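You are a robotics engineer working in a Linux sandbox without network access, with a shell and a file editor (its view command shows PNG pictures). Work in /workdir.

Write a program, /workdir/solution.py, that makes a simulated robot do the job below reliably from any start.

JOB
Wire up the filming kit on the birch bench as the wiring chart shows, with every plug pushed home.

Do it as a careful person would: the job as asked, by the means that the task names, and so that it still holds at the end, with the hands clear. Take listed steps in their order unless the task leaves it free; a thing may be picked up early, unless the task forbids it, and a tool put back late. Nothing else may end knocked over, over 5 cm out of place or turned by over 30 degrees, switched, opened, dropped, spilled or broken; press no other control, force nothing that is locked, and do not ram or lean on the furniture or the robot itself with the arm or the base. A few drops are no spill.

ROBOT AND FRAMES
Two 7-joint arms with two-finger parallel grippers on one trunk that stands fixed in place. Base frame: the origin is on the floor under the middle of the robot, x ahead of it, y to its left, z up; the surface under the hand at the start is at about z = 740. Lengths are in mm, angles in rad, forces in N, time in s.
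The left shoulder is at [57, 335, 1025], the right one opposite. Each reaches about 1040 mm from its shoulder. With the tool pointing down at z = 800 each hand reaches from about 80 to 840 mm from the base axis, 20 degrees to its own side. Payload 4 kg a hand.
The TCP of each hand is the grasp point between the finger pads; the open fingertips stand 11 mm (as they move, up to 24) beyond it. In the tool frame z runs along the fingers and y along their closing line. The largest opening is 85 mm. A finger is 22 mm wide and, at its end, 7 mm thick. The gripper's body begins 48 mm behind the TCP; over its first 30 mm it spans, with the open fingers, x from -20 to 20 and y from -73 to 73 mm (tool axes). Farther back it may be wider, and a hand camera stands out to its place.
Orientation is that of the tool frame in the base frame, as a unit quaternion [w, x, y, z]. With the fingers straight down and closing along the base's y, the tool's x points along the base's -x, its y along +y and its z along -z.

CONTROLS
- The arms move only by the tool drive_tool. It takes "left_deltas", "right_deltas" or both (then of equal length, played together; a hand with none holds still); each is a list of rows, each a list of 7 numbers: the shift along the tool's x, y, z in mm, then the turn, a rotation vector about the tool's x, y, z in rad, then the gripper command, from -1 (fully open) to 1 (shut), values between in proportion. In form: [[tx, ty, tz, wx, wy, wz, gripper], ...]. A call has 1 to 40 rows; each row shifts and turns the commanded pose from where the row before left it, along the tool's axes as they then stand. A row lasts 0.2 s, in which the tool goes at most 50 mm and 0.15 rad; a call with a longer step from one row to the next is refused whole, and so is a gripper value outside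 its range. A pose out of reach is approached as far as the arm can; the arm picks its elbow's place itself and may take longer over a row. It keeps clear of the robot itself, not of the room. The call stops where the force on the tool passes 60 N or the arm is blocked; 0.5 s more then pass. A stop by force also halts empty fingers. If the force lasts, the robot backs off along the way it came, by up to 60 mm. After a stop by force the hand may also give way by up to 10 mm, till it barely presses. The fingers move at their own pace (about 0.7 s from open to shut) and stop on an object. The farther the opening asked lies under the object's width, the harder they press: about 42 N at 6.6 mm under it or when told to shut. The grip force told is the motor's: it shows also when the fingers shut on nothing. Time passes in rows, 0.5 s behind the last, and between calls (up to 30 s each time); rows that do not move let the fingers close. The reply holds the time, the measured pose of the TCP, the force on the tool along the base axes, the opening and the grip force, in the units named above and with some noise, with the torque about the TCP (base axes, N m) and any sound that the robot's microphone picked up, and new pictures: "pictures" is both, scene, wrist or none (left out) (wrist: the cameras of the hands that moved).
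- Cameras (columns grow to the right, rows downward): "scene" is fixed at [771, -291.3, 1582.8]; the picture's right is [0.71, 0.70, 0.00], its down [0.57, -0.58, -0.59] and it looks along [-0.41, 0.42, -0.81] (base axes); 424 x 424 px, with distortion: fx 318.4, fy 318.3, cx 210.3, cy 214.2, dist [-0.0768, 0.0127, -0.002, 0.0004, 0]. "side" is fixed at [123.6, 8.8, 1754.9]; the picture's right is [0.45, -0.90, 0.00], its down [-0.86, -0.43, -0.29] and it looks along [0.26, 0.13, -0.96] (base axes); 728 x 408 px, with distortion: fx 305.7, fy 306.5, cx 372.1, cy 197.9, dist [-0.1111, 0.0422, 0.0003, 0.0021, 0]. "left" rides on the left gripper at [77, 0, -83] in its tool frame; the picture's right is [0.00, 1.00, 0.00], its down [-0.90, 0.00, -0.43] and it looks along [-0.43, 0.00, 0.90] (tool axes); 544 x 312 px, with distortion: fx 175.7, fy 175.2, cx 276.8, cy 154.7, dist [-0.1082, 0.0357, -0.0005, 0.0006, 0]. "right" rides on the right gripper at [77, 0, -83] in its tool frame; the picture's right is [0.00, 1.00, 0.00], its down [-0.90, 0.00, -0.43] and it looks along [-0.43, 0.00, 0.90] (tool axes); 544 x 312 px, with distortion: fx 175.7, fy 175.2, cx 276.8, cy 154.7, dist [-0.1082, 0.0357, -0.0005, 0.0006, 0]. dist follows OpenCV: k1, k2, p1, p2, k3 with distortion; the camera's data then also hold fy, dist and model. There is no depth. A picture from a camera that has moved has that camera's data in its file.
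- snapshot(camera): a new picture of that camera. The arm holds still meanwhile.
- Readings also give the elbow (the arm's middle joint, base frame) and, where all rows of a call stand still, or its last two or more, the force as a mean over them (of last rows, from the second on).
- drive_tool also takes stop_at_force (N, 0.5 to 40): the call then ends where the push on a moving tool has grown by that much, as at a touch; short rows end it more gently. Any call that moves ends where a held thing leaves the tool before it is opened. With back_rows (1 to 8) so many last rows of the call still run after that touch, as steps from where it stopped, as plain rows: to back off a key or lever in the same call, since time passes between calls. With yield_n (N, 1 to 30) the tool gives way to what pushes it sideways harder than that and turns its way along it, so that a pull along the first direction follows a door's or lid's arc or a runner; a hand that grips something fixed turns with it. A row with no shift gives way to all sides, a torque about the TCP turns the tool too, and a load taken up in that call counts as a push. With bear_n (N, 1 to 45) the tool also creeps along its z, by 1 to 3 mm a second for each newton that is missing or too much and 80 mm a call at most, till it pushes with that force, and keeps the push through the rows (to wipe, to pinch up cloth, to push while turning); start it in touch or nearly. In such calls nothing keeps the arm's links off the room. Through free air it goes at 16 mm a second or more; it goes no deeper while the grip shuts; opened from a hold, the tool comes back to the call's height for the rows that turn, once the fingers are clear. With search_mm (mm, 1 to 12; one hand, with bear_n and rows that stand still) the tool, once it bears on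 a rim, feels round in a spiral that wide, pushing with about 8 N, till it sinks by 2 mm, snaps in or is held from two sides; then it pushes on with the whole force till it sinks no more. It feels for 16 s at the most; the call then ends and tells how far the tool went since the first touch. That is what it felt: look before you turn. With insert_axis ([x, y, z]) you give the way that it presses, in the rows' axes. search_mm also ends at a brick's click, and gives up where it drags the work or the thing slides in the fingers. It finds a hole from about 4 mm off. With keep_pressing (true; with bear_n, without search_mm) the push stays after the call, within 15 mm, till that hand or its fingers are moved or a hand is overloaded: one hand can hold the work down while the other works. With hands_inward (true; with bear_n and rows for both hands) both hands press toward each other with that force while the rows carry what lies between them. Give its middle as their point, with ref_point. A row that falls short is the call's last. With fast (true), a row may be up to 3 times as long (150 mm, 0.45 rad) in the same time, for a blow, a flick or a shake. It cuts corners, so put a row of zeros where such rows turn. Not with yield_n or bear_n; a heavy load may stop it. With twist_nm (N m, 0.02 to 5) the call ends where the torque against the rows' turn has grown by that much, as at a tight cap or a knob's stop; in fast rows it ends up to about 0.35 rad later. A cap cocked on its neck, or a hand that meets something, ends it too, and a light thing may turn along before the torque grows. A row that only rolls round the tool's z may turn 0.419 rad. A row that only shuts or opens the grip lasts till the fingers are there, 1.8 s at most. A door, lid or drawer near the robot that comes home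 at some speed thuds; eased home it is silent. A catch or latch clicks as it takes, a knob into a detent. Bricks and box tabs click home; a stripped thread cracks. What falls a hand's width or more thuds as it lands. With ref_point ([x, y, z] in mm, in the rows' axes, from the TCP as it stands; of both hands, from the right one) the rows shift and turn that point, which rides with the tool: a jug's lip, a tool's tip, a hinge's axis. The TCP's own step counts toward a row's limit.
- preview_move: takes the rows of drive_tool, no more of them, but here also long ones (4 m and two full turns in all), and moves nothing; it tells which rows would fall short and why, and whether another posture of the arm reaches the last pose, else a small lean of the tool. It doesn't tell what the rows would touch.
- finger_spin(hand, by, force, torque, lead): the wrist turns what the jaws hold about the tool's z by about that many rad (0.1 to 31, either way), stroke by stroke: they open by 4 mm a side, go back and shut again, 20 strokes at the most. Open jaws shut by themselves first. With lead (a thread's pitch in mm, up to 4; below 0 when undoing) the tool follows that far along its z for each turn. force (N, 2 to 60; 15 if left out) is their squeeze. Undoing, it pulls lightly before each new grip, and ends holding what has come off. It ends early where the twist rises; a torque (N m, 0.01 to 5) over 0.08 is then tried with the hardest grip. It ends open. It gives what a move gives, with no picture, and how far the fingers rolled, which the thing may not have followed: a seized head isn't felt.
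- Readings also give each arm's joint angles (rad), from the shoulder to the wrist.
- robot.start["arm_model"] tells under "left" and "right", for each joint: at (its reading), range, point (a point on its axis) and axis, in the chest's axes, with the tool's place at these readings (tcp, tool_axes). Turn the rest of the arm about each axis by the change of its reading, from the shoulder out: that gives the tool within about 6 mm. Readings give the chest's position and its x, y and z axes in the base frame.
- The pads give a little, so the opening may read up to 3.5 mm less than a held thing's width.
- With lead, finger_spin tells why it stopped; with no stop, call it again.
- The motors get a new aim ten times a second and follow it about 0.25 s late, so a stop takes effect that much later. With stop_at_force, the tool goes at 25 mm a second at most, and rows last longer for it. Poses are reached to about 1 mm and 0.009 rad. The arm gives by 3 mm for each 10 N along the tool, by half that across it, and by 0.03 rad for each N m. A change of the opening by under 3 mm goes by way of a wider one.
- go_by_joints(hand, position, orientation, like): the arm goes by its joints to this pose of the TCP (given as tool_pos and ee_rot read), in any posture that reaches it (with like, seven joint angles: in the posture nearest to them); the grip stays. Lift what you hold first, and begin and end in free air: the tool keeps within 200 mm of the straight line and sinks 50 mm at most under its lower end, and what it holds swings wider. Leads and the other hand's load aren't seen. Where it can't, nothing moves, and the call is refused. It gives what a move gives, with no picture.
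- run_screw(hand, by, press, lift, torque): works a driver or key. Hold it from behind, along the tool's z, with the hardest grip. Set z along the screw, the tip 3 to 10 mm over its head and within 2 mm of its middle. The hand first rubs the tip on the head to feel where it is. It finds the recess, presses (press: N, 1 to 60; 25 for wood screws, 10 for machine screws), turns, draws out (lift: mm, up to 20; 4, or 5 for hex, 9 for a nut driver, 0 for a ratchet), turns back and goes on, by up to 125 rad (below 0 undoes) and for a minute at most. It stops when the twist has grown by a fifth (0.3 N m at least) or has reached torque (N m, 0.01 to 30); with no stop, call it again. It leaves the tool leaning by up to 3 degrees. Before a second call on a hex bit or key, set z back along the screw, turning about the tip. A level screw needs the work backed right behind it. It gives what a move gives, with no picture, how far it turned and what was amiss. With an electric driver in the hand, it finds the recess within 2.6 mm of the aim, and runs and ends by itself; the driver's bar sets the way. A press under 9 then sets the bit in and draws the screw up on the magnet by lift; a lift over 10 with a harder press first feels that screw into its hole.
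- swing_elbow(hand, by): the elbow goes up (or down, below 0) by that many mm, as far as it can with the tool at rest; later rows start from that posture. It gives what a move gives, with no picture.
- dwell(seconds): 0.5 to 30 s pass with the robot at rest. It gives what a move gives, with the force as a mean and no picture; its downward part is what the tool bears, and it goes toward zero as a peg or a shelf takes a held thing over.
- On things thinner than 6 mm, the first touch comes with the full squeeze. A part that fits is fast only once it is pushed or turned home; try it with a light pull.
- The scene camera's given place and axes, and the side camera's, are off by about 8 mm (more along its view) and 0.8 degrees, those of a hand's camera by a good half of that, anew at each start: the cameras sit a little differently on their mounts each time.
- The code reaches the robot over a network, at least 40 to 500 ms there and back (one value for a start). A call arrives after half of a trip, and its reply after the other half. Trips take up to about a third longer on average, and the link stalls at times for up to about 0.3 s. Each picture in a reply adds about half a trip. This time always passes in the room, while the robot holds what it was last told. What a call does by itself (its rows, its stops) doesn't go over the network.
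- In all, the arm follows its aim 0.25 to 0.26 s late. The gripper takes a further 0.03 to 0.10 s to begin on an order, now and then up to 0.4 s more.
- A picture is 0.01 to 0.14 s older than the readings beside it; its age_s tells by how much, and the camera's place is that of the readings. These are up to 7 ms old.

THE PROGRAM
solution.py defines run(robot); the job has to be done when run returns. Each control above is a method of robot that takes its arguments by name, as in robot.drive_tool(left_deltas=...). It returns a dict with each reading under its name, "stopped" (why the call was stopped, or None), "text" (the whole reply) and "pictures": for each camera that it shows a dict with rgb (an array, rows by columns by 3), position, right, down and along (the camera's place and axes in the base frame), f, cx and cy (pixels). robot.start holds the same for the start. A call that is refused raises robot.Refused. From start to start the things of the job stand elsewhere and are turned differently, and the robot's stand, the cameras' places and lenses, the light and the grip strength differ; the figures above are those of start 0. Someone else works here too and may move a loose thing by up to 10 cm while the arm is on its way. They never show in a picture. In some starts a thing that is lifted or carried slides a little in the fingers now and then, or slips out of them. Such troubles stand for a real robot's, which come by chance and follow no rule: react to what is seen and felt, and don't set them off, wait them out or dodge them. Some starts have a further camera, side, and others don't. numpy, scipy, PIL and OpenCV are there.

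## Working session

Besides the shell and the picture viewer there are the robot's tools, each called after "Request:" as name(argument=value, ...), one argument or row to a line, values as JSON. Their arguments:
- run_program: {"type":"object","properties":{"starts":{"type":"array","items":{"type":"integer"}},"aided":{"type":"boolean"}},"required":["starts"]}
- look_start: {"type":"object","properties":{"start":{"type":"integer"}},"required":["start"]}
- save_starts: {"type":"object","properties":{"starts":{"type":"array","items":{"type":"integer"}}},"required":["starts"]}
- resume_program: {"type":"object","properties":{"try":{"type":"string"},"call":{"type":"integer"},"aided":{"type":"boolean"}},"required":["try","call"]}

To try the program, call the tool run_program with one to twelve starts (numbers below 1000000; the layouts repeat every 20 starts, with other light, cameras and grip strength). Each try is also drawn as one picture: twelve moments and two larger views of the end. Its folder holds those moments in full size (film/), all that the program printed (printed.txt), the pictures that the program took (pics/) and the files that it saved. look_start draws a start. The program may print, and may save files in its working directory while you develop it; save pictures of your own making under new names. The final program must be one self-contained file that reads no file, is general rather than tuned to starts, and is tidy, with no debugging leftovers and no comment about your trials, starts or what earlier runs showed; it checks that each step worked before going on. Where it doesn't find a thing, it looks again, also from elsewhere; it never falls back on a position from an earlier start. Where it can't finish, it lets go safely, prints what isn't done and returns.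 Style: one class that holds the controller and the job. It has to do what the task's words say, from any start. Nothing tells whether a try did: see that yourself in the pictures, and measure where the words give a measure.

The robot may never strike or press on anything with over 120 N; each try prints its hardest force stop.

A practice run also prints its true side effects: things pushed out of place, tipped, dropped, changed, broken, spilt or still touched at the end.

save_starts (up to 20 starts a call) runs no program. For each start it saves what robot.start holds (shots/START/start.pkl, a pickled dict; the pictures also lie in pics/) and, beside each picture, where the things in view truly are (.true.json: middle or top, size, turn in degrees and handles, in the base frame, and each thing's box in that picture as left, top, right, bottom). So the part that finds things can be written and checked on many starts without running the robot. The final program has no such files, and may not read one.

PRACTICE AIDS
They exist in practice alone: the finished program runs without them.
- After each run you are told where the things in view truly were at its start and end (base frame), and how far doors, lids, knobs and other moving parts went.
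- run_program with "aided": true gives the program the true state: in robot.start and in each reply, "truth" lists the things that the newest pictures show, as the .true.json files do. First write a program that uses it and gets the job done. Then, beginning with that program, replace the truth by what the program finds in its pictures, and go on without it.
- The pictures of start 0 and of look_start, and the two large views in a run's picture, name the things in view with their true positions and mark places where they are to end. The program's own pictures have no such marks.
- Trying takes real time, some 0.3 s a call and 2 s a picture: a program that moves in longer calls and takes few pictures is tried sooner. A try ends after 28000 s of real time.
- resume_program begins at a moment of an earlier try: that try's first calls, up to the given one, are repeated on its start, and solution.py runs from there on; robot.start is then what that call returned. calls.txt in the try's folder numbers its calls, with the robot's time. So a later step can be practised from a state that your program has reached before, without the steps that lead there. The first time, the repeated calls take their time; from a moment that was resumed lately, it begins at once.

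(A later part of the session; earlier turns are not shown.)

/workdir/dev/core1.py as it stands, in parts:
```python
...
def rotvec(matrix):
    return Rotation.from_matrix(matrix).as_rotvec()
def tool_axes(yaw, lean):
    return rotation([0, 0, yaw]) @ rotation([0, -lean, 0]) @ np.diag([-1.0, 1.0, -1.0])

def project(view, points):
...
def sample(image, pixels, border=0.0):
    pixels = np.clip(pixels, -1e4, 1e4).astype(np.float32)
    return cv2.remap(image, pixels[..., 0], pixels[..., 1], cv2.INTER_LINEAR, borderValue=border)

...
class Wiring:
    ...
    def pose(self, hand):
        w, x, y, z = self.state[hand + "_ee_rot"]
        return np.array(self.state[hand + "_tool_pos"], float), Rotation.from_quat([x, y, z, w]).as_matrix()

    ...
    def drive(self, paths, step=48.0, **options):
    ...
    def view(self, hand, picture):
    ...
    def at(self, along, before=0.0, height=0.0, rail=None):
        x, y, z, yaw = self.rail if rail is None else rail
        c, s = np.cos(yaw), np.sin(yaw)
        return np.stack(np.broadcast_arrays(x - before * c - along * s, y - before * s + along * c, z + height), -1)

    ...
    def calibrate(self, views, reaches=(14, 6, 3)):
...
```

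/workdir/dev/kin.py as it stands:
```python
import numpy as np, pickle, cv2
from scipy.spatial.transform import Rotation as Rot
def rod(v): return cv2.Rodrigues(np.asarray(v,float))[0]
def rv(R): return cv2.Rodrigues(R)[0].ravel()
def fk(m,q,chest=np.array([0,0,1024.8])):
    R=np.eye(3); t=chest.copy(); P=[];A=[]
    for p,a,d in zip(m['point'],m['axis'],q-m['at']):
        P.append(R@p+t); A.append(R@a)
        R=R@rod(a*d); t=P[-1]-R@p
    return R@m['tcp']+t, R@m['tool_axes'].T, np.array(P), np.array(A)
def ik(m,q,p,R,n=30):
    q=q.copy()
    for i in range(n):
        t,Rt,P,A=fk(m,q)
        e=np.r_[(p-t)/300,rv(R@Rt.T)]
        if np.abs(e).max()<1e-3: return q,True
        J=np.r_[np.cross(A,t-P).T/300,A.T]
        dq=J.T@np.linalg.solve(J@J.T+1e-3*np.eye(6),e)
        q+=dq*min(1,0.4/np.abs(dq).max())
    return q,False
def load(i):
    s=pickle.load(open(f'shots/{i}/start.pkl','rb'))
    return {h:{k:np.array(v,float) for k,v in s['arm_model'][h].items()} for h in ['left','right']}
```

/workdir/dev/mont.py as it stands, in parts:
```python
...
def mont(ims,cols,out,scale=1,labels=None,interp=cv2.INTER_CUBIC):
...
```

View /workdir/start0/pics/000_left.png

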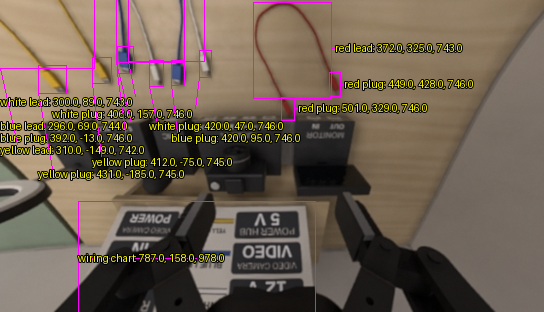

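Request:
run_program(
  starts=[13,14,15,16,17,18,19,20],
)

```text
start 13: the program ran to its end; ended at 22 s after 15 calls; force stops 0; side effects: none; picture: runs/009_start13/film.png
truly, at the start (base frame, mm): red lead middle [379.0, 331.0, 743.0]; red plug middle [489.0, 404.0, 746.0], turned -82.0 degrees; red plug middle [499.0, 291.0, 746.0], turned -78.0 degrees; white lead middle [377.0, 248.0, 743.0]; white plug middle [507.0, 246.0, 746.0], turned -116.0 degrees; white plug middle [451.0, 148.0, 746.0], turned -116.0 degrees; blue lead middle [436.0, -23.0, 743.0]; blue plug middle [529.0, 62.0, 746.0], turned -74.0 degrees; blue plug middle [561.0, -46.0, 746.0], turned -74.0 degrees; yellow lead middle [501.0, -149.0, 742.0]; yellow plug middle [616.0, -96.0, 745.0], turned -92.0 degrees; yellow plug middle [613.0, -208.0, 745.0], turned -92.0 degrees
truly, at the end (base frame, mm): red lead middle [379.0, 331.0, 743.0]; red plug middle [489.0, 404.0, 746.0], turned -82.0 degrees; red plug middle [499.0, 291.0, 746.0], turned -78.0 degrees; white lead middle [377.0, 248.0, 743.0]; white plug middle [507.0, 246.0, 746.0], turned -116.0 degrees; white plug middle [451.0, 148.0, 746.0], turned -116.0 degrees; blue lead middle [436.0, -23.0, 743.0]; blue plug middle [529.0, 62.0, 746.0], turned -74.0 degrees; blue plug middle [561.0, -46.0, 746.0], turned -74.0 degrees; yellow lead middle [501.0, -149.0, 742.0]; yellow plug middle [616.0, -96.0, 745.0], turned -92.0 degrees; yellow plug middle [613.0, -208.0, 745.0], turned -92.0 degrees; wiring chart middle [937.0, 153.0, 978.0], turned -91.0 degrees
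0.7114958763122559 [ 670. -176.  740.    0.] 16.403849840164185
({'left': 10, 'right': 9}, 0.03428472703484431) [ 6.69497834e+02 -1.72616651e+02  7.40026114e+02 -7.30856046e-04]
13.2 None [([329.1, 183.4, 1314.5], [0.524, 0.801, 0.756, 1.775, -1.045, 0.667, -2.122]), ([398.2, -286.0, 1274.5], [0.155, 0.946, -0.721, 1.45, 0.986, 0.833, 2.112])]
15.9 None [([368.5, 127.8, 1226.3], [0.604, 1.056, 1.133, 1.501, -0.995, 1.229, -3.063]), ([411.7, -288.7, 1251.0], [0.126, 1.019, -0.67, 1.199, 0.625, 1.119, 1.724])]
18.6 None [([311.7, 193.0, 1335.7], [0.532, 0.733, 1.171, 1.532, -0.684, 1.339, -2.431]), ([346.3, -363.2, 1334.2], [-0.087, 0.761, -0.911, 1.353, 0.602, 1.309, 2.304])]
20.7 None [([278.5, 102.8, 1303.0], [0.833, 0.833, 1.22, 1.59, -0.801, 1.3, -2.936]), ([373.4, -290.0, 1303.5], [0.15, 0.86, -0.806, 1.246, 0.606, 1.29, 1.894])]
({'left': 34, 'right': 30}, 0.08344567631182542) [ 6.65615337e+02 -1.74429772e+02  7.40039703e+02  2.06464455e-03] {'left': array([-3.592594  , -2.08227519, -1.77824851,  0.65825749,  0.05563414,
       -0.21236007]), 'right': array([-1.85581871, -4.81488197, -4.52385075, -0.91758945,  0.70644276,
       -0.10008656])} 2.22861385345459

start 14: the program ran to its end; ended at 19 s after 15 calls; force stops 0; side effects: none; picture: runs/009_start14/film.png
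truly, at the start (base frame, mm): red lead middle [446.0, 341.0, 743.0]; red plug middle [575.0, 341.0, 746.0], turned -116.0 degrees; red plug middle [527.0, 240.0, 746.0], turned -116.0 degrees; white lead middle [341.0, 1.0, 743.0]; white plug middle [415.0, 104.0, 746.0], turned -62.0 degrees; white plug middle [468.0, 5.0, 746.0], turned -62.0 degrees; blue lead middle [405.0, -255.0, 744.0]; blue plug middle [514.0, -182.0, 746.0], turned -79.0 degrees; blue plug middle [520.0, -293.0, 746.0], turned -80.0 degrees; yellow lead middle [471.0, -291.0, 742.0]; yellow plug middle [590.0, -243.0, 745.0], turned -94.0 degrees; yellow plug middle [579.0, -355.0, 745.0], turned -94.0 degrees; wiring chart middle [884.0, 20.0, 978.0], turned -90.0 degrees
truly, at the end (base frame, mm): red lead middle [446.0, 341.0, 743.0]; red plug middle [575.0, 341.0, 746.0], turned -116.0 degrees; red plug middle [527.0, 240.0, 746.0], turned -116.0 degrees; white lead middle [341.0, 1.0, 743.0]; white plug middle [415.0, 104.0, 746.0], turned -62.0 degrees; white plug middle [468.0, 5.0, 746.0], turned -62.0 degrees; blue lead middle [405.0, -255.0, 744.0]; blue plug middle [514.0, -182.0, 746.0], turned -79.0 degrees; blue plug middle [520.0, -293.0, 746.0], turned -80.0 degrees; yellow lead middle [471.0, -291.0, 742.0]; yellow plug middle [590.0, -243.0, 745.0], turned -94.0 degrees; yellow plug middle [579.0, -355.0, 745.0], turned -94.0 degrees; wiring chart middle [884.0, 20.0, 978.0], turned -90.0 degrees
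0.7435498237609863 [ 6.09310516e+02 -3.25950349e+02  7.40000000e+02 -1.74532925e-02] 17.274894952774048
({'left': 10, 'right': 10}, 0.06222544911830141) [ 6.14778872e+02 -3.24536617e+02  7.39703610e+02  6.08048255e-04]
11.9 None [([350.2, 340.3, 1331.1], [-0.003, 0.764, -0.63, 1.82, 1.009, 0.579, 2.075]), ([343.4, -382.6, 1333.3], [-0.161, 0.759, -0.689, 1.874, 1.058, 0.559, 2.138])]
14.1 None [([373.9, 340.2, 1301.0], [-0.014, 0.853, -0.609, 1.548, 0.572, 0.925, 1.758]), ([365.4, -394.3, 1308.6], [-0.182, 0.838, -0.653, 1.625, 0.618, 0.897, 1.827])]
16.3 None [([269.3, 423.3, 1378.2], [-0.382, 0.586, -0.939, 1.658, 0.511, 1.159, 2.459]), ([260.5, -455.5, 1375.2], [-0.532, 0.6, -0.998, 1.674, 0.543, 1.166, 2.543])]
18.6 None [([327.3, 329.4, 1352.8], [0.03, 0.691, -0.775, 1.552, 0.515, 1.121, 1.913]), ([298.0, -400.2, 1364.3], [-0.25, 0.635, -0.853, 1.7, 0.536, 1.059, 2.066])]
({'left': 35, 'right': 34}, 0.08561975803165467) [ 6.15578573e+02 -3.24906668e+02  7.39409135e+02  2.15682758e-03] {'left': array([-2.06182572,  0.45796171,  2.76826441,  0.08472011,  0.45241096,
        1.45769483]), 'right': array([ 0.31246542,  3.09727247, -2.10648586,  0.61593731,  0.18876734,
       -1.08922617])} 1.6638765335083008

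start 15: the program ran to its end; ended at 25 s after 15 calls; force stops 0; side effects: none; picture: runs/009_start15/film.png
truly, at the start (base frame, mm): red lead middle [416.0, 451.0, 743.0]; red plug middle [544.0, 438.0, 746.0], turned -121.0 degrees; red plug middle [486.0, 343.0, 746.0], turned -121.0 degrees; white lead middle [428.0, 59.0, 744.0]; white plug middle [538.0, 120.0, 746.0], turned -87.0 degrees; white plug middle [544.0, 8.0, 747.0], turned -87.0 degrees; blue lead middle [364.0, -26.0, 744.0]; blue plug middle [454.0, 64.0, 746.0], turned -71.0 degrees; blue plug middle [490.0, -43.0, 746.0], turned -71.0 degrees; yellow lead middle [406.0, -236.0, 742.0]; yellow plug middle [532.0, -230.0, 745.0], turned -114.0 degrees; yellow plug middle [487.0, -333.0, 745.0], turned -114.0 degrees; wiring chart middle [835.0, 129.0, 978.0], turned -91.0 degrees
truly, at the end (base frame, mm): red lead middle [416.0, 451.0, 743.0]; red plug middle [544.0, 438.0, 746.0], turned -121.0 degrees; red plug middle [486.0, 343.0, 746.0], turned -121.0 degrees; white lead middle [428.0, 59.0, 744.0]; white plug middle [538.0, 120.0, 746.0], turned -87.0 degrees; white plug middle [544.0, 8.0, 747.0], turned -87.0 degrees; blue lead middle [364.0, -26.0, 744.0]; blue plug middle [454.0, 64.0, 746.0], turned -71.0 degrees; blue plug middle [490.0, -43.0, 746.0], turned -71.0 degrees; yellow lead middle [406.0, -236.0, 742.0]; yellow plug middle [532.0, -230.0, 745.0], turned -114.0 degrees; yellow plug middle [487.0, -333.0, 745.0], turned -114.0 degrees; wiring chart middle [835.0, 129.0, 978.0], turned -91.0 degrees
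0.5918368101119995 [ 570. -224.  740.    0.] 11.664402484893799
({'left': 10, 'right': 8}, 0.053457680554458875) [ 5.69140411e+02 -2.23751192e+02  7.38550441e+02 -2.91448796e-03]
13.0 None [([301.1, 384.1, 1366.7], [-0.19, 0.634, -0.539, 2.065, 1.016, 0.363, 2.199]), ([345.2, -300.9, 1334.0], [0.117, 0.756, -0.681, 1.878, 1.11, 0.63, 1.822])]
16.7 None [([330.4, 394.0, 1340.1], [-0.208, 0.726, -0.56, 1.806, 0.538, 0.763, 1.908]), ([367.3, -332.6, 1313.3], [0.016, 0.829, -0.681, 1.665, 0.648, 0.885, 1.574])]
20.3 None [([195.6, 455.7, 1401.0], [-0.693, 0.466, -0.942, 1.819, 0.429, 1.073, 2.735]), ([271.2, -411.3, 1379.8], [-0.333, 0.578, -1.049, 1.749, 0.543, 1.145, 2.258])]
23.4 None [([259.2, 384.4, 1390.6], [-0.227, 0.52, -0.796, 1.843, 0.449, 0.976, 2.079]), ([311.0, -339.5, 1362.6], [-0.005, 0.649, -0.876, 1.691, 0.552, 1.072, 1.789])]
({'left': 36, 'right': 32}, 0.09625204802128451) [ 5.65530362e+02 -2.24684956e+02  7.39165471e+02  1.08836054e-03] {'left': array([-2.62440276, -1.00693593, -5.56934287, -0.49654976,  0.46149237,
       -0.64595225]), 'right': array([-1.71884721, -1.16170019, -5.0778996 , -0.06932523,  0.3332915 ,
        0.09005363])} 5.247011423110962

start 16: the program ran to its end; ended at 21 s after 15 calls; force stops 0; side effects: none; picture: runs/009_start16/film.png
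truly, at the start (base frame, mm): red lead middle [385.0, 247.0, 743.0]; red plug middle [513.0, 256.0, 746.0], turned -112.0 degrees; red plug middle [472.0, 152.0, 746.0], turned -112.0 degrees; white lead middle [443.0, -18.0, 743.0]; white plug middle [541.0, 63.0, 746.0], turned -77.0 degrees; white plug middle [567.0, -46.0, 746.0], turned -77.0 degrees; blue lead middle [378.0, -183.0, 743.0]; blue plug middle [467.0, -93.0, 746.0], turned -71.0 degrees; blue plug middle [503.0, -199.0, 746.0], turned -71.0 degrees; yellow lead middle [455.0, -453.0, 742.0]; yellow plug middle [549.0, -368.0, 745.0], turned -74.0 degrees; yellow plug middle [580.0, -475.0, 745.0], turned -74.0 degrees
truly, at the end (base frame, mm): red lead middle [385.0, 247.0, 743.0]; red plug middle [513.0, 256.0, 746.0], turned -112.0 degrees; red plug middle [472.0, 152.0, 746.0], turned -112.0 degrees; white lead middle [443.0, -18.0, 743.0]; white plug middle [541.0, 63.0, 746.0], turned -77.0 degrees; white plug middle [567.0, -46.0, 746.0], turned -77.0 degrees; blue lead middle [378.0, -183.0, 743.0]; blue plug middle [467.0, -93.0, 746.0], turned -71.0 degrees; blue plug middle [503.0, -199.0, 746.0], turned -71.0 degrees; yellow lead middle [455.0, -453.0, 742.0]; yellow plug middle [549.0, -368.0, 745.0], turned -74.0 degrees; yellow plug middle [580.0, -475.0, 745.0], turned -74.0 degrees; wiring chart middle [889.0, -41.0, 978.0], turned -88.0 degrees
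0.7544465065002441 [ 605. -377.  740.    0.] 11.557858943939209
({'left': 9, 'right': 10}, 0.04443499641254789) [ 6.06866373e+02 -3.76869855e+02  7.41123183e+02  3.75973910e-03]
11.6 None [([295.0, 213.7, 1349.4], [0.468, 0.675, -0.061, 1.772, 0.312, 0.429, 2.559]), ([279.7, -193.0, 1354.9], [0.592, 0.651, 0.597, 1.977, -0.948, 0.457, -2.253])]
14.4 None [([329.1, 211.7, 1326.6], [0.443, 0.771, 0.009, 1.531, -0.005, 0.834, 2.107]), ([325.0, -109.7, 1271.4], [0.716, 0.934, 1.061, 1.728, -0.923, 1.066, -3.068])]
17.1 None [([231.3, 297.5, 1406.0], [0.216, 0.431, -0.166, 1.642, 0.077, 1.079, 2.737]), ([237.4, -189.1, 1383.9], [0.712, 0.555, 1.127, 1.754, -0.546, 1.187, -2.56])]
19.6 None [([265.7, 212.2, 1373.9], [0.545, 0.597, -0.089, 1.487, 0.059, 1.061, 2.189]), ([225.5, -118.3, 1343.5], [0.946, 0.688, 1.223, 1.81, -0.703, 1.168, -2.932])]
({'left': 34, 'right': 33}, 0.09075059627450344) [ 6.15717116e+02 -3.74530239e+02  7.39746320e+02  2.61877993e-03] {'left': array([ 1.43375449, -2.62919882, 13.95398904, -0.34291619, -0.50800172,
       -0.15020889]), 'right': array([ 3.14606868,  3.89927713,  6.71203863, -0.7688767 , -0.47348079,
       -0.55731022])} 5.6427435874938965

start 17: the program ran to its end; ended at 20 s after 15 calls; force stops 0; side effects: none; picture: runs/009_start17/film.png
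truly, at the start (base frame, mm): red lead middle [461.0, 153.0, 743.0]; red plug middle [573.0, 218.0, 746.0], turned -85.0 degrees; red plug middle [581.0, 106.0, 746.0], turned -88.0 degrees; white lead middle [395.0, 32.0, 743.0]; white plug middle [507.0, 92.0, 746.0], turned -88.0 degrees; white plug middle [512.0, -19.0, 746.0], turned -87.0 degrees; blue lead middle [450.0, -116.0, 743.0]; blue plug middle [576.0, -106.0, 746.0], turned -111.0 degrees; blue plug middle [535.0, -210.0, 746.0], turned -111.0 degrees; yellow lead middle [470.0, -352.0, 742.0]; yellow plug middle [566.0, -269.0, 745.0], turned -75.0 degrees; yellow plug middle [595.0, -377.0, 745.0], turned -75.0 degrees; wiring chart middle [887.0, -21.0, 978.0], turned -88.0 degrees
truly, at the end (base frame, mm): red lead middle [461.0, 153.0, 743.0]; red plug middle [573.0, 218.0, 746.0], turned -85.0 degrees; red plug middle [581.0, 106.0, 746.0], turned -88.0 degrees; white lead middle [395.0, 32.0, 743.0]; white plug middle [507.0, 92.0, 746.0], turned -88.0 degrees; white plug middle [512.0, -19.0, 746.0], turned -87.0 degrees; blue lead middle [450.0, -116.0, 743.0]; blue plug middle [576.0, -106.0, 746.0], turned -111.0 degrees; blue plug middle [535.0, -210.0, 746.0], turned -111.0 degrees; yellow lead middle [470.0, -352.0, 742.0]; yellow plug middle [566.0, -269.0, 745.0], turned -75.0 degrees; yellow plug middle [595.0, -377.0, 745.0], turned -75.0 degrees; wiring chart middle [887.0, -21.0, 978.0], turned -88.0 degrees
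0.6419004797935486 [ 6.03472800e+02 -3.73943038e+02  7.40000000e+02 -1.74532925e-02] 11.179644584655762
({'left': 9, 'right': 10}, 0.06339485156830449) [ 6.14253786e+02 -3.75116389e+02  7.36747737e+02 -8.53537144e-04]
11.3 None [([346.9, 278.4, 1330.7], [0.19, 0.766, -0.489, 1.751, 0.883, 0.56, 2.105]), ([356.0, -473.5, 1289.9], [2.635, -0.906, 2.112, 1.965, 1.358, 0.738, 2.039])]
14.1 None [([374.0, 289.8, 1305.9], [0.154, 0.857, -0.482, 1.478, 0.456, 0.916, 1.768]), ([369.2, -474.3, 1273.3], [2.651, -0.949, 2.164, 1.686, 0.909, 1.025, 1.728])]
16.9 None [([271.6, 377.9, 1384.0], [-0.18, 0.562, -0.778, 1.62, 0.429, 1.134, 2.433]), ([259.3, -535.4, 1332.7], [2.302, -0.764, 1.773, 1.744, 0.784, 1.307, 2.438])]
19.3 None [([325.4, 280.1, 1349.5], [0.215, 0.703, -0.639, 1.468, 0.442, 1.119, 1.909]), ([308.8, -475.1, 1333.3], [2.564, -0.759, 1.948, 1.791, 0.778, 1.15, 1.967])]
({'left': 34, 'right': 32}, 0.11035259155700317) [ 6.14435537e+02 -3.74798939e+02  7.40548816e+02  1.89450086e-03] {'left': array([  1.32038719,   1.42531171, -11.16384382,  -1.12694761,
        -0.3272884 ,   0.14677355]), 'right': array([-2.38670821,  5.25222343, -3.81426804, -1.33606759,  0.48618902,
       -0.19658528])} 4.459628105163574

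start 18: the program ran to its end; ended at 17 s after 15 calls; force stops 0; side effects: none; picture: runs/009_start18/film.png
truly, at the start (base frame, mm): red lead middle [337.0, 224.0, 743.0]; red plug middle [464.0, 246.0, 746.0], turned -106.0 degrees; red plug middle [433.0, 138.0, 746.0], turned -106.0 degrees; white lead middle [299.0, -94.0, 744.0]; white plug middle [418.0, -52.0, 746.0], turned -97.0 degrees; white plug middle [406.0, -163.0, 746.0], turned -96.0 degrees; blue lead middle [389.0, -182.0, 743.0]; blue plug middle [485.0, -99.0, 746.0], turned -76.0 degrees; blue plug middle [513.0, -208.0, 746.0], turned -75.0 degrees; yellow lead middle [442.0, -466.0, 742.0]; yellow plug middle [517.0, -364.0, 745.0], turned -62.0 degrees; yellow plug middle [569.0, -463.0, 745.0], turned -62.0 degrees
truly, at the end (base frame, mm): red lead middle [337.0, 224.0, 743.0]; red plug middle [464.0, 246.0, 746.0], turned -106.0 degrees; red plug middle [433.0, 138.0, 746.0], turned -106.0 degrees; white lead middle [299.0, -94.0, 744.0]; white plug middle [418.0, -52.0, 746.0], turned -97.0 degrees; white plug middle [406.0, -163.0, 746.0], turned -96.0 degrees; blue lead middle [389.0, -182.0, 743.0]; blue plug middle [485.0, -99.0, 746.0], turned -76.0 degrees; blue plug middle [513.0, -208.0, 746.0], turned -75.0 degrees; yellow lead middle [442.0, -466.0, 742.0]; yellow plug middle [517.0, -364.0, 745.0], turned -62.0 degrees; yellow plug middle [569.0, -463.0, 745.0], turned -62.0 degrees; wiring chart middle [833.0, -13.0, 978.0], turned -89.0 degrees
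0.7217034101486206 [ 570. -380.  740.    0.] 11.289800643920898
({'left': 0, 'right': 10}, 0.037600843458321265) [ 5.68771849e+02 -3.79582212e+02  7.39775863e+02 -5.75063604e-03]
10.1 None [([292.4, 237.7, 1361.3], [0.4, 0.644, -0.23, 1.88, 0.653, 0.417, 2.206]), ([264.5, -207.8, 1372.5], [0.564, 0.59, 0.515, 2.1, -0.97, 0.344, -2.22])]
12.2 None [([332.6, 248.8, 1331.7], [0.309, 0.747, -0.251, 1.637, 0.241, 0.784, 1.883]), ([305.3, -109.9, 1288.4], [0.759, 0.88, 1.072, 1.852, -0.92, 1.012, -3.021])]
14.2 None [([220.8, 335.0, 1412.9], [0.002, 0.403, -0.494, 1.751, 0.215, 1.042, 2.576]), ([198.8, -191.2, 1395.1], [0.815, 0.478, 1.197, 1.883, -0.496, 1.117, -2.583])]
16.4 None [([267.2, 244.4, 1379.7], [0.421, 0.567, -0.337, 1.592, 0.209, 1.023, 2.028]), ([198.3, -113.4, 1357.9], [1.042, 0.646, 1.29, 1.932, -0.698, 1.119, -2.913])]
({'left': 35, 'right': 35}, 0.12148442278574123) [ 5.64437561e+02 -3.75549835e+02  7.39949319e+02 -1.63630004e-04] {'left': array([ 0.86143772,  3.85208738,  2.88903589, -1.03188335, -0.89130533,
        0.31204761]), 'right': array([ 2.56499709, -3.03543319, -4.77496417, -0.04261407, -0.05113764,
       -0.77928895])} 5.794190883636475

start 19: the program ran to its end; ended at 17 s after 15 calls; force stops 0; side effects: none; picture: runs/009_start19/film.png
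truly, at the start (base frame, mm): red lead middle [374.0, 300.0, 743.0]; red plug middle [493.0, 348.0, 746.0], turned -94.0 degrees; red plug middle [486.0, 237.0, 746.0], turned -94.0 degrees; white lead middle [311.0, 152.0, 743.0]; white plug middle [437.0, 173.0, 746.0], turned -107.0 degrees; white plug middle [404.0, 66.0, 746.0], turned -107.0 degrees; blue lead middle [349.0, -45.0, 743.0]; blue plug middle [472.0, -16.0, 746.0], turned -103.0 degrees; blue plug middle [447.0, -125.0, 746.0], turned -103.0 degrees; yellow lead middle [305.0, -254.0, 742.0]; yellow plug middle [403.0, -174.0, 745.0], turned -77.0 degrees; yellow plug middle [428.0, -283.0, 745.0], turned -77.0 degrees; wiring chart middle [784.0, 54.0, 978.0], turned -88.0 degrees
truly, at the end (base frame, mm): red lead middle [374.0, 300.0, 743.0]; red plug middle [493.0, 348.0, 746.0], turned -94.0 degrees; red plug middle [486.0, 237.0, 746.0], turned -94.0 degrees; white lead middle [311.0, 152.0, 743.0]; white plug middle [437.0, 173.0, 746.0], turned -107.0 degrees; white plug middle [404.0, 66.0, 746.0], turned -107.0 degrees; blue lead middle [349.0, -45.0, 743.0]; blue plug middle [472.0, -16.0, 746.0], turned -103.0 degrees; blue plug middle [447.0, -125.0, 746.0], turned -103.0 degrees; yellow lead middle [305.0, -254.0, 742.0]; yellow plug middle [403.0, -174.0, 745.0], turned -77.0 degrees; yellow plug middle [428.0, -283.0, 745.0], turned -77.0 degrees; wiring chart middle [784.0, 54.0, 978.0], turned -88.0 degrees
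0.6171600818634033 [ 515. -275.  740.    0.] 17.574577808380127
({'left': 9, 'right': 7}, 0.06254176149671054) [ 5.12629019e+02 -2.75479328e+02  7.39950753e+02  3.14386720e-03]
11.7 None [([286.9, 341.8, 1377.4], [-0.03, 0.576, -0.564, 2.197, 1.227, 0.384, 1.778]), ([307.2, -320.4, 1366.2], [0.07, 0.63, -0.621, 2.117, 1.213, 0.485, 1.703])]
13.7 None [([320.2, 374.2, 1351.3], [-0.14, 0.693, -0.656, 1.95, 0.632, 0.714, 1.637]), ([325.6, -361.4, 1348.2], [-0.089, 0.702, -0.686, 1.936, 0.656, 0.737, 1.557])]
15.5 None [([175.7, 461.3, 1408.7], [-0.805, 0.445, -1.265, 1.99, 0.489, 1.058, 2.463]), ([202.9, -434.6, 1408.3], [-0.585, 0.445, -1.164, 1.951, 0.471, 1.052, 2.358])]
17.2 None [([259.3, 375.8, 1390.1], [-0.183, 0.522, -0.979, 1.934, 0.531, 0.972, 1.782]), ([259.4, -372.0, 1397.4], [-0.171, 0.513, -0.949, 1.934, 0.506, 0.958, 1.822])]
({'left': 34, 'right': 30}, 0.13290004556037616) [ 5.15813896e+02 -2.75160495e+02  7.40715866e+02  2.85126395e-03] {'left': array([-1.87703092,  3.91587365,  4.41346913,  0.29590442, -0.36382035,
       -0.66979463]), 'right': array([ 1.93869212,  2.1226279 ,  0.155021  , -0.03723019, -0.08146631,
       -0.14582118])} 1.6511731147766113

start 20: the program ran to its end; ended at 21 s after 15 calls; force stops 0; side effects: none; picture: runs/009_start20/film.png
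truly, at the start (base frame, mm): red lead middle [372.0, 325.0, 743.0]; red plug middle [449.0, 428.0, 746.0], turned -62.0 degrees; red plug middle [501.0, 329.0, 746.0], turned -62.0 degrees; white lead middle [300.0, 89.0, 743.0]; white plug middle [406.0, 157.0, 746.0], turned -82.0 degrees; white plug middle [420.0, 47.0, 746.0], turned -87.0 degrees; blue lead middle [296.0, 69.0, 744.0]; blue plug middle [420.0, 95.0, 746.0], turned -104.0 degrees; blue plug middle [392.0, -13.0, 746.0], turned -104.0 degrees; yellow lead middle [310.0, -149.0, 742.0]; yellow plug middle [412.0, -75.0, 745.0], turned -80.0 degrees; yellow plug middle [431.0, -185.0, 745.0], turned -80.0 degrees; wiring chart middle [787.0, 158.0, 978.0], turned -89.0 degrees
truly, at the end (base frame, mm): red lead middle [372.0, 325.0, 743.0]; red plug middle [449.0, 428.0, 746.0], turned -62.0 degrees; red plug middle [501.0, 329.0, 746.0], turned -62.0 degrees; white lead middle [300.0, 89.0, 743.0]; white plug middle [406.0, 157.0, 746.0], turned -82.0 degrees; white plug middle [420.0, 47.0, 746.0], turned -87.0 degrees; blue lead middle [296.0, 69.0, 744.0]; blue plug middle [420.0, 95.0, 746.0], turned -104.0 degrees; blue plug middle [392.0, -13.0, 746.0], turned -104.0 degrees; yellow lead middle [310.0, -149.0, 742.0]; yellow plug middle [412.0, -75.0, 745.0], turned -80.0 degrees; yellow plug middle [431.0, -185.0, 745.0], turned -80.0 degrees; wiring chart middle [787.0, 158.0, 978.0], turned -89.0 degrees
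0.5595453381538391 [ 5.23019266e+02 -1.72973651e+02  7.40000000e+02  1.74532925e-02] 16.77666735649109
({'left': 10, 'right': 6}, 0.033436440954361046) [ 5.13941297e+02 -1.73669829e+02  7.40767975e+02  1.04331166e-02]
11.9 None [([287.7, 518.8, 1324.6], [-0.663, 0.789, -1.1, 2.264, 1.503, 0.672, 1.817]), ([323.2, -258.7, 1346.3], [0.291, 0.71, -0.653, 1.941, 1.126, 0.642, 1.639])]
14.8 None [([302.7, 516.9, 1311.7], [-0.627, 0.833, -1.045, 2.025, 0.965, 0.894, 1.557]), ([355.1, -297.6, 1326.7], [0.143, 0.791, -0.681, 1.763, 0.642, 0.826, 1.422])]
17.6 None [([157.3, 584.3, 1347.1], [-1.168, 0.721, -1.592, 1.988, 0.761, 1.274, 2.431]), ([256.0, -380.1, 1392.4], [-0.211, 0.515, -1.082, 1.833, 0.513, 1.11, 2.098])]
20.1 None [([245.4, 482.9, 1364.8], [-0.642, 0.62, -1.309, 2.044, 0.714, 1.045, 1.812]), ([293.5, -310.6, 1371.1], [0.12, 0.607, -0.897, 1.758, 0.532, 1.044, 1.644])]
({'left': 35, 'right': 30}, 0.09908413352115986) [ 5.15613709e+02 -1.75014919e+02  7.39340552e+02  9.97070244e-04] {'left': array([-1.14491674,  1.38503166,  7.43250745, -0.28257755, -1.15909329,
        0.95091296]), 'right': array([ 1.84344384e+00, -4.17465029e+00,  1.30623463e+00, -5.43937341e-01,
       -3.26461436e-01,  1.52929019e-03])} 2.066472291946411
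```

```bash
cd /workdir; cat > dev/ds.py <<'EOF'
import sys, glob, pickle, numpy as np, cv2
sys.path.insert(0,'dev')
from core1 import *
RAIL={1:(565,-325),2:(665,-325),3:(715,-225),4:(515,-325),5:(515,-375),6:(715,-325),7:(565,-225),8:(665,-325),9:(615,-325),10:(615,-375),11:(715,-325),12:(665,-225),13:(665,-175),14:(615,-325),15:(565,-225),16:(615,-375),17:(615,-375),18:(565,-375),19:(515,-275),20:(515,-175)}
class R: start={}
def survey(i):
    f=glob.glob(f'runs/00[789]_start{i}/log.pkl')[0]
    log=pickle.load(open(f,'rb'))
    w=Wiring(R()); w.rail=np.array([*RAIL[i],740,0.])
    views=[w.view(e['hand'],e['picture']) for e in log]
    w.calibrate(views)
    return w,views,log
if __name__=='__main__':
    out={}
    for i in RAIL:
        w,views,log=survey(i)
        out[i]=dict(rail=w.rail,mount=w.mount,views=views,truth=[e['truth'] for e in log],state=[e['state'] for e in log])
        for v in views: v.rgb=v.rgb.astype(np.uint8); del v.grey
    pickle.dump(out,open('dev/ds.pkl','wb'))
EOF
python dev/ds.py; cat > dev/v1.py <<'EOF'
import sys; sys.path.insert(0,'dev')
from ds import *; from mont import mont
D=pickle.load(open('dev/ds.pkl','rb'))
ims=[]
for i,d in D.items():
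    w=Wiring(R()); w.rail=d['rail']
    before,along=np.mgrid[-40:400:2.,850:-300:-2.]
    P=w.at(along,before,3.)
    acc=0;ws=0
    for v in d['views'][6:8]:
        px=project(v,P); im=sample(v.rgb.astype(np.float32),px); ok=sample(np.ones(v.rgb.shape[:2],np.float32),px)
        wt=ok*1e12/np.linalg.norm(P[...,:2]-v.place[:2],axis=-1).clip(50)**6
        acc=acc+im*wt[...,None]; ws=ws+wt
    ims.append((acc/(ws[...,None]+1e-30))[...,::-1].clip(0,255).astype(np.uint8))
mont(ims[:12],3,'v/a.png',1,list(D)[:12]); mont(ims[12:],3,'v/b.png',1,list(D)[12:])
EOF
python dev/v1.py
```

```text
(no output)
```

View /workdir/v/a.png

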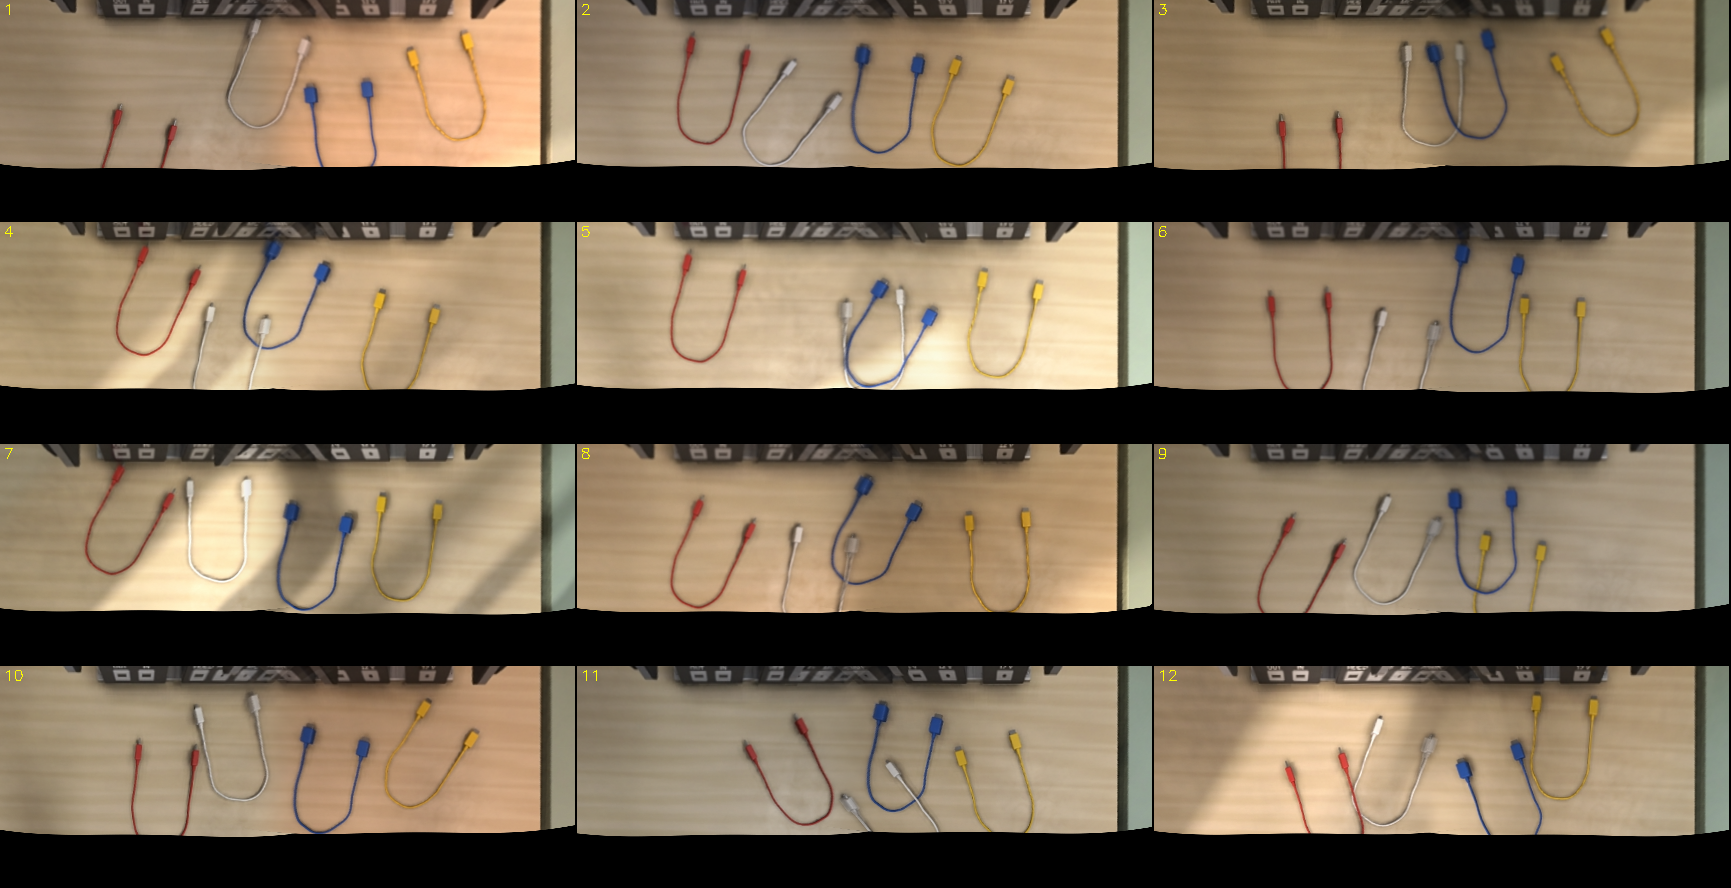

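View /workdir/v/b.png

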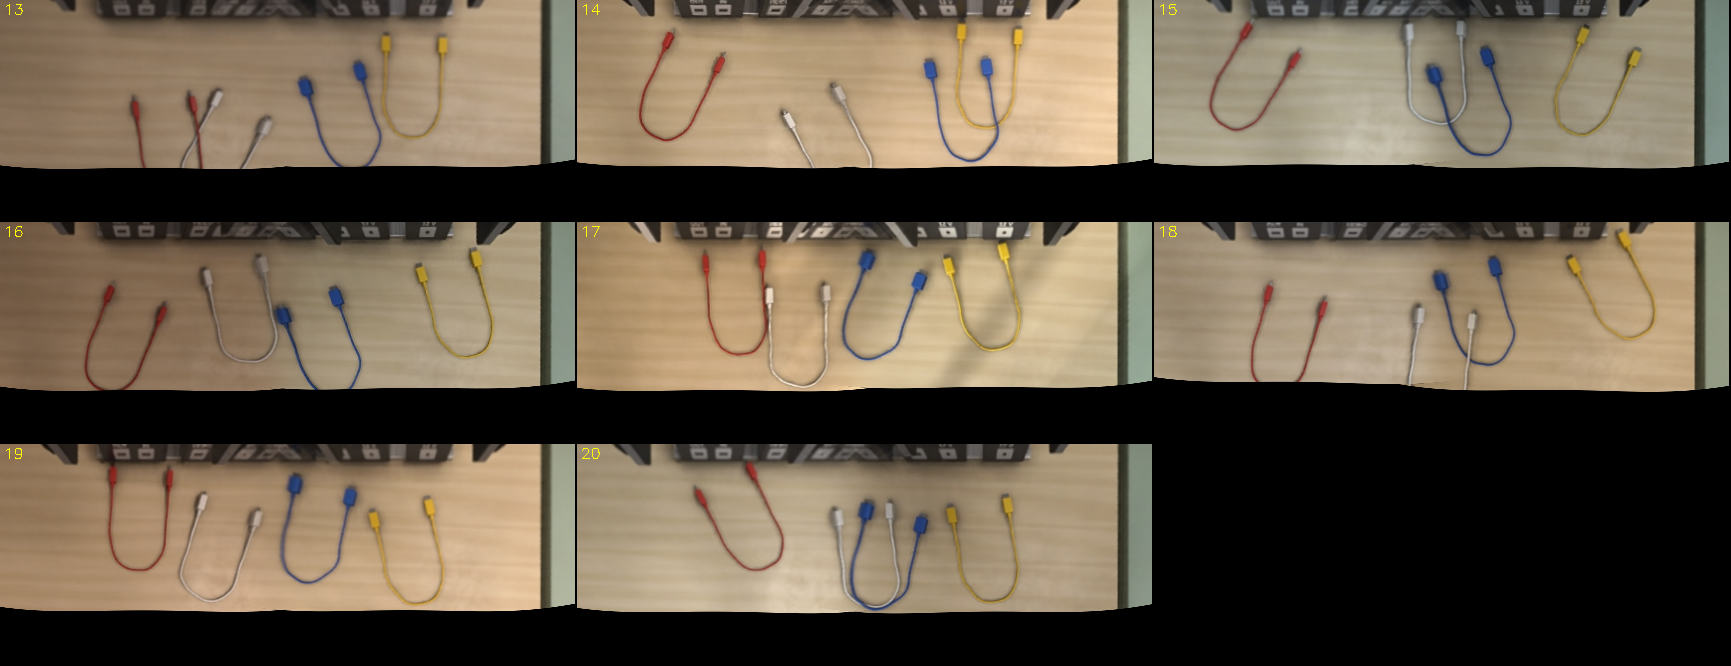

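```bash
cd /workdir; cat > /tmp/a.py <<'EOF'
import sys; sys.path.insert(0,'dev')
from kin import *
np.set_printoptions(precision=3,suppress=True,linewidth=160)
m=load(0)['left']
print(m['range'].T)
t,R,P,A=fk(m,np.zeros(7)); print(t,R,P,A,sep='\n')
for i in range(20):
    M=load(i); s=pickle.load(open(f'shots/{i}/start.pkl','rb'))
    print(i,M['left']['at'].round(1),M['right']['at'].round(1),np.round(s['left_tool_pos']),np.round(s['right_tool_pos']),np.round(s['left_elbow']), np.round(s['chest position']), 'side' in s['pictures'])
print(s.keys())
EOF
python /tmp/a.py
```

```text
[[-3.054 -2.199 -3.054  0.035 -3.054 -2.042 -3.054]
 [ 3.054  2.199  3.054  2.531  3.054  2.042  3.054]]
[  60.011  328.647 2069.429]
[[-1.  0.  0.]
 [-0. -1.  0.]
 [ 0.  0.  1.]]
[[  60.     330.     896.4  ]
 [  59.957  335.353 1024.8  ]
 [  59.999  341.789 1235.211]
 [  60.017  335.423 1445.623]
 [  60.121  329.    1654.031]
 [  60.056  328.89  1759.929]
 [  59.983  328.69  1927.429]]
[[ 0.  0. -1.]
 [-0.  1.  0.]
 [-0.  0.  1.]
 [-0.  1. -0.]
 [ 0.  0.  1.]
 [-0.  1. -0.]
 [ 0.  0.  1.]]
0 [-0.6  0.5 -1.   1.4  0.5  1.5  2.7] [ 0.3  0.4 -0.4  1.3  0.1  1.4  2.5] [ 509.  303. 1055.] [ 451.  -88. 1066.] [ 230.  446. 1388.] [   0.   -0. 1025.] True
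1 [ 0.   0.6 -0.7  1.3  0.3  1.4  2.5] [-0.4  0.5 -1.   1.5  0.4  1.4  2.5] [ 524.  144. 1020.] [ 489. -238. 1044.] [ 278.  336. 1385.] [   0.    0. 1025.] True
2 [-0.   0.3 -0.6  1.4  0.2  1.5  2.6] [-0.8  0.5 -1.4  1.5  0.5  1.6  2.5] [ 430.  164. 1093.] [ 451. -303. 1090.] [ 174.  343. 1431.] [   0.   -0. 1025.] True
3 [-0.2  0.4 -0.7  1.5  0.3  1.3  2.7] [ 0.   0.3 -0.6  1.3  0.2  1.5  2.5] [ 491.  233. 1029.] [ 437. -144. 1108.] [ 224.  375. 1413.] [   0.    0. 1025.] True
4 [ 0.2  0.6 -0.5  1.1  0.3  1.5  2.5] [ 2.1 -0.7  1.4  1.6  0.7  1.7  2.4] [ 537.   81. 1029.] [ 427. -336. 1083.] [ 292.  278. 1371.] [  -0.   -0. 1025.] True
5 [ 0.2  0.6 -0.5  1.2  0.3  1.4  2.5] [ 0.6  0.4  1.1  1.6 -0.4  1.3 -2.6] [ 535.   94. 1014.] [ 477. -381. 1020.] [ 296.  296. 1368.] [   0.    0. 1025.] True
6 [-0.   0.6 -0.7  1.3  0.4  1.4  2.4] [-0.5  0.6 -1.2  1.5  0.6  1.5  2.4] [ 527.  134. 1023.] [ 484. -248. 1043.] [ 292.  339. 1375.] [  -0.    0. 1025.] True
7 [ 2.3 -0.8  1.4  1.5  0.8  1.7  2.3] [ 0.1  0.3 -0.5  1.4  0.2  1.5  2.5] [ 459.  291. 1079.] [ 438. -138. 1090.] [ 265.  532. 1331.] [  -0.   -0. 1025.] True
8 [ 0.2  0.4 -0.5  1.4  0.2  1.3  2.4] [ 2.2 -0.5  1.4  1.6  0.5  1.6  2.3] [ 452.   87. 1030.] [ 389. -246. 1110.] [ 227.  296. 1408.] [   0.   -0. 1025.] True
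9 [ 0.1  0.6 -0.5  1.3  0.3  1.4  2.5] [-0.4  0.5 -1.1  1.4  0.5  1.5  2.5] [ 526.  135. 1010.] [ 493. -230. 1067.] [ 278.  315. 1385.] [   0.   -0. 1025.] True
10 [ 0.3  0.4 -0.4  1.2  0.1  1.6  2.5] [ 0.4  0.4  1.   1.6 -0.3  1.3 -2.6] [ 451.   92. 1104.] [ 476. -428. 1019.] [ 207.  290. 1418.] [   0.   -0. 1025.] True
11 [-0.2  0.6 -0.8  1.4  0.4  1.4  2.5] [-0.4  0.5 -1.   1.5  0.5  1.3  2.5] [ 512.  183. 1018.] [ 487. -242. 1010.] [ 274.  378. 1383.] [   0.    0. 1025.] True
12 [ 0.   0.2 -0.4  1.5  0.1  1.4  2.7] [-0.   0.4 -0.7  1.4  0.2  1.4  2.4] [ 420.  188. 1089.] [ 441. -130. 1066.] [ 144.  331. 1437.] [   0.    0. 1025.] True
13 [ 0.8  0.2  1.   1.5 -0.2  1.5 -2.9] [-0.   0.4 -0.7  1.4  0.2  1.4  2.5] [ 444.  313. 1099.] [ 440. -135. 1068.] [ 135.  258. 1432.] [  -0.    0. 1025.] True
14 [ 0.   0.5 -0.6  1.3  0.3  1.3  2.5] [-0.5  0.6 -0.9  1.4  0.5  1.4  2.7] [ 521.  153. 1009.] [ 537. -324. 1007.] [ 270.  329. 1387.] [   0.   -0. 1025.] True
15 [-0.4  0.4 -0.7  1.6  0.2  1.3  2.8] [-0.1  0.3 -0.7  1.5  0.2  1.4  2.5] [ 472.  270. 1022.] [ 436. -144. 1063.] [ 196.  391. 1421.] [   0.   -0. 1025.] True
16 [ 0.7  0.3 -0.1  1.5  0.   1.4  2.3] [ 0.5  0.4  1.   1.5 -0.3  1.4 -2.7] [ 376.   24. 1052.] [ 487. -395. 1037.] [ 163.  250. 1421.] [  -0.   -0. 1025.] True
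17 [ 0.2  0.6 -0.5  1.2  0.3  1.4  2.5] [ 2.1 -0.6  1.4  1.5  0.6  1.7  2.5] [ 534.   98. 1013.] [ 434. -327. 1105.] [ 297.  301. 1373.] [   0.    0. 1025.] True
18 [ 0.4  0.3 -0.5  1.5  0.2  1.3  2.2] [ 0.6  0.5  1.1  1.5 -0.5  1.3 -2.7] [ 374.   37. 1026.] [ 515. -345. 1003.] [ 192.  277. 1420.] [  -0.    0. 1025.] True
19 [-0.2  0.5 -0.7  1.5  0.3  1.3  2.6] [-0.   0.3 -0.7  1.4  0.2  1.5  2.5] [ 504.  203. 1006.] [ 433. -154. 1110.] [ 251.  375. 1394.] [  -0.    0. 1025.] True
dict_keys(['stopped', 'text', 'clock', 'left_tool_pos', 'left_ee_rot', 'left_ft_force', 'left_wrist_torque', 'left_opening', 'left_grip_force', 'left_joint angles', 'left_elbow', 'right_tool_pos', 'right_ee_rot', 'right_ft_force', 'right_wrist_torque', 'right_opening', 'right_grip_force', 'right_joint angles', 'right_elbow', 'chest position', 'chest axes', 'pictures', 'arm_model'])
```

```bash
cd /workdir; cat > dev/e7.py <<'EOF'
def extra(r):
    return [l for l in r['text'].split('\n') if not l.startswith(('left_', 'right_', 'chest', 'left j', 'right j'))]
def quat(R):
    x,y,z,w=Rotation.from_matrix(R).as_quat(); return [float(w),float(x),float(y),float(z)]
def run(robot):
    w = Wiring(robot)
    for h,y in [('left',300),('right',-300)]:
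        print(h, w.state[h+'_joint angles'])
        like=[0,0.5,0,1.7,0,0.95,3.0*(1 if h=='left' else -1)]
        like=[-0.3,0.5,-0.5,1.7,0.3,1.0,2.7] if h=='left' else [0.3,0.5,0.5,1.7,-0.3,1.0,-2.7]
        try:
            r=robot.go_by_joints(hand=h,position=[420,y,1000],orientation=quat(tool_axes(0,0)),like=like)
            w.state=r
            print(extra(r), r[h+'_joint angles'], r[h+'_tool_pos'], r[h+'_ee_rot'], r[h+'_elbow'])
        except robot.Refused as e:
            print('refused',e)
    for yaw,p in [(0,[500,100,770]),(-1.5,[500,100,770]),(1.5,[500,100,770]),(0,[700,-200,770])]:
        p0,R0=w.pose('left'); R=tool_axes(yaw,0)
        r=robot.preview_move(left_deltas=[[*map(float,R0.T@(np.array(p)-p0)),*map(float,rotvec(R0.T@R)),-1]])
        print({k:v for k,v in r.items()})
    for yaw in [-0.4,-0.8,-1.2,-1.6,0]:
        w.drive({'left':[(np.array([450,200,900.]),tool_axes(yaw,0))]})
        print(yaw,extra(w.state),w.state['left_joint angles'],w.state['left_elbow'],w.state['left_tool_pos'],w.state['left_ee_rot'])
EOF
cat dev/core1.py dev/e7.py > solution.py
```

```text
(no output)
```

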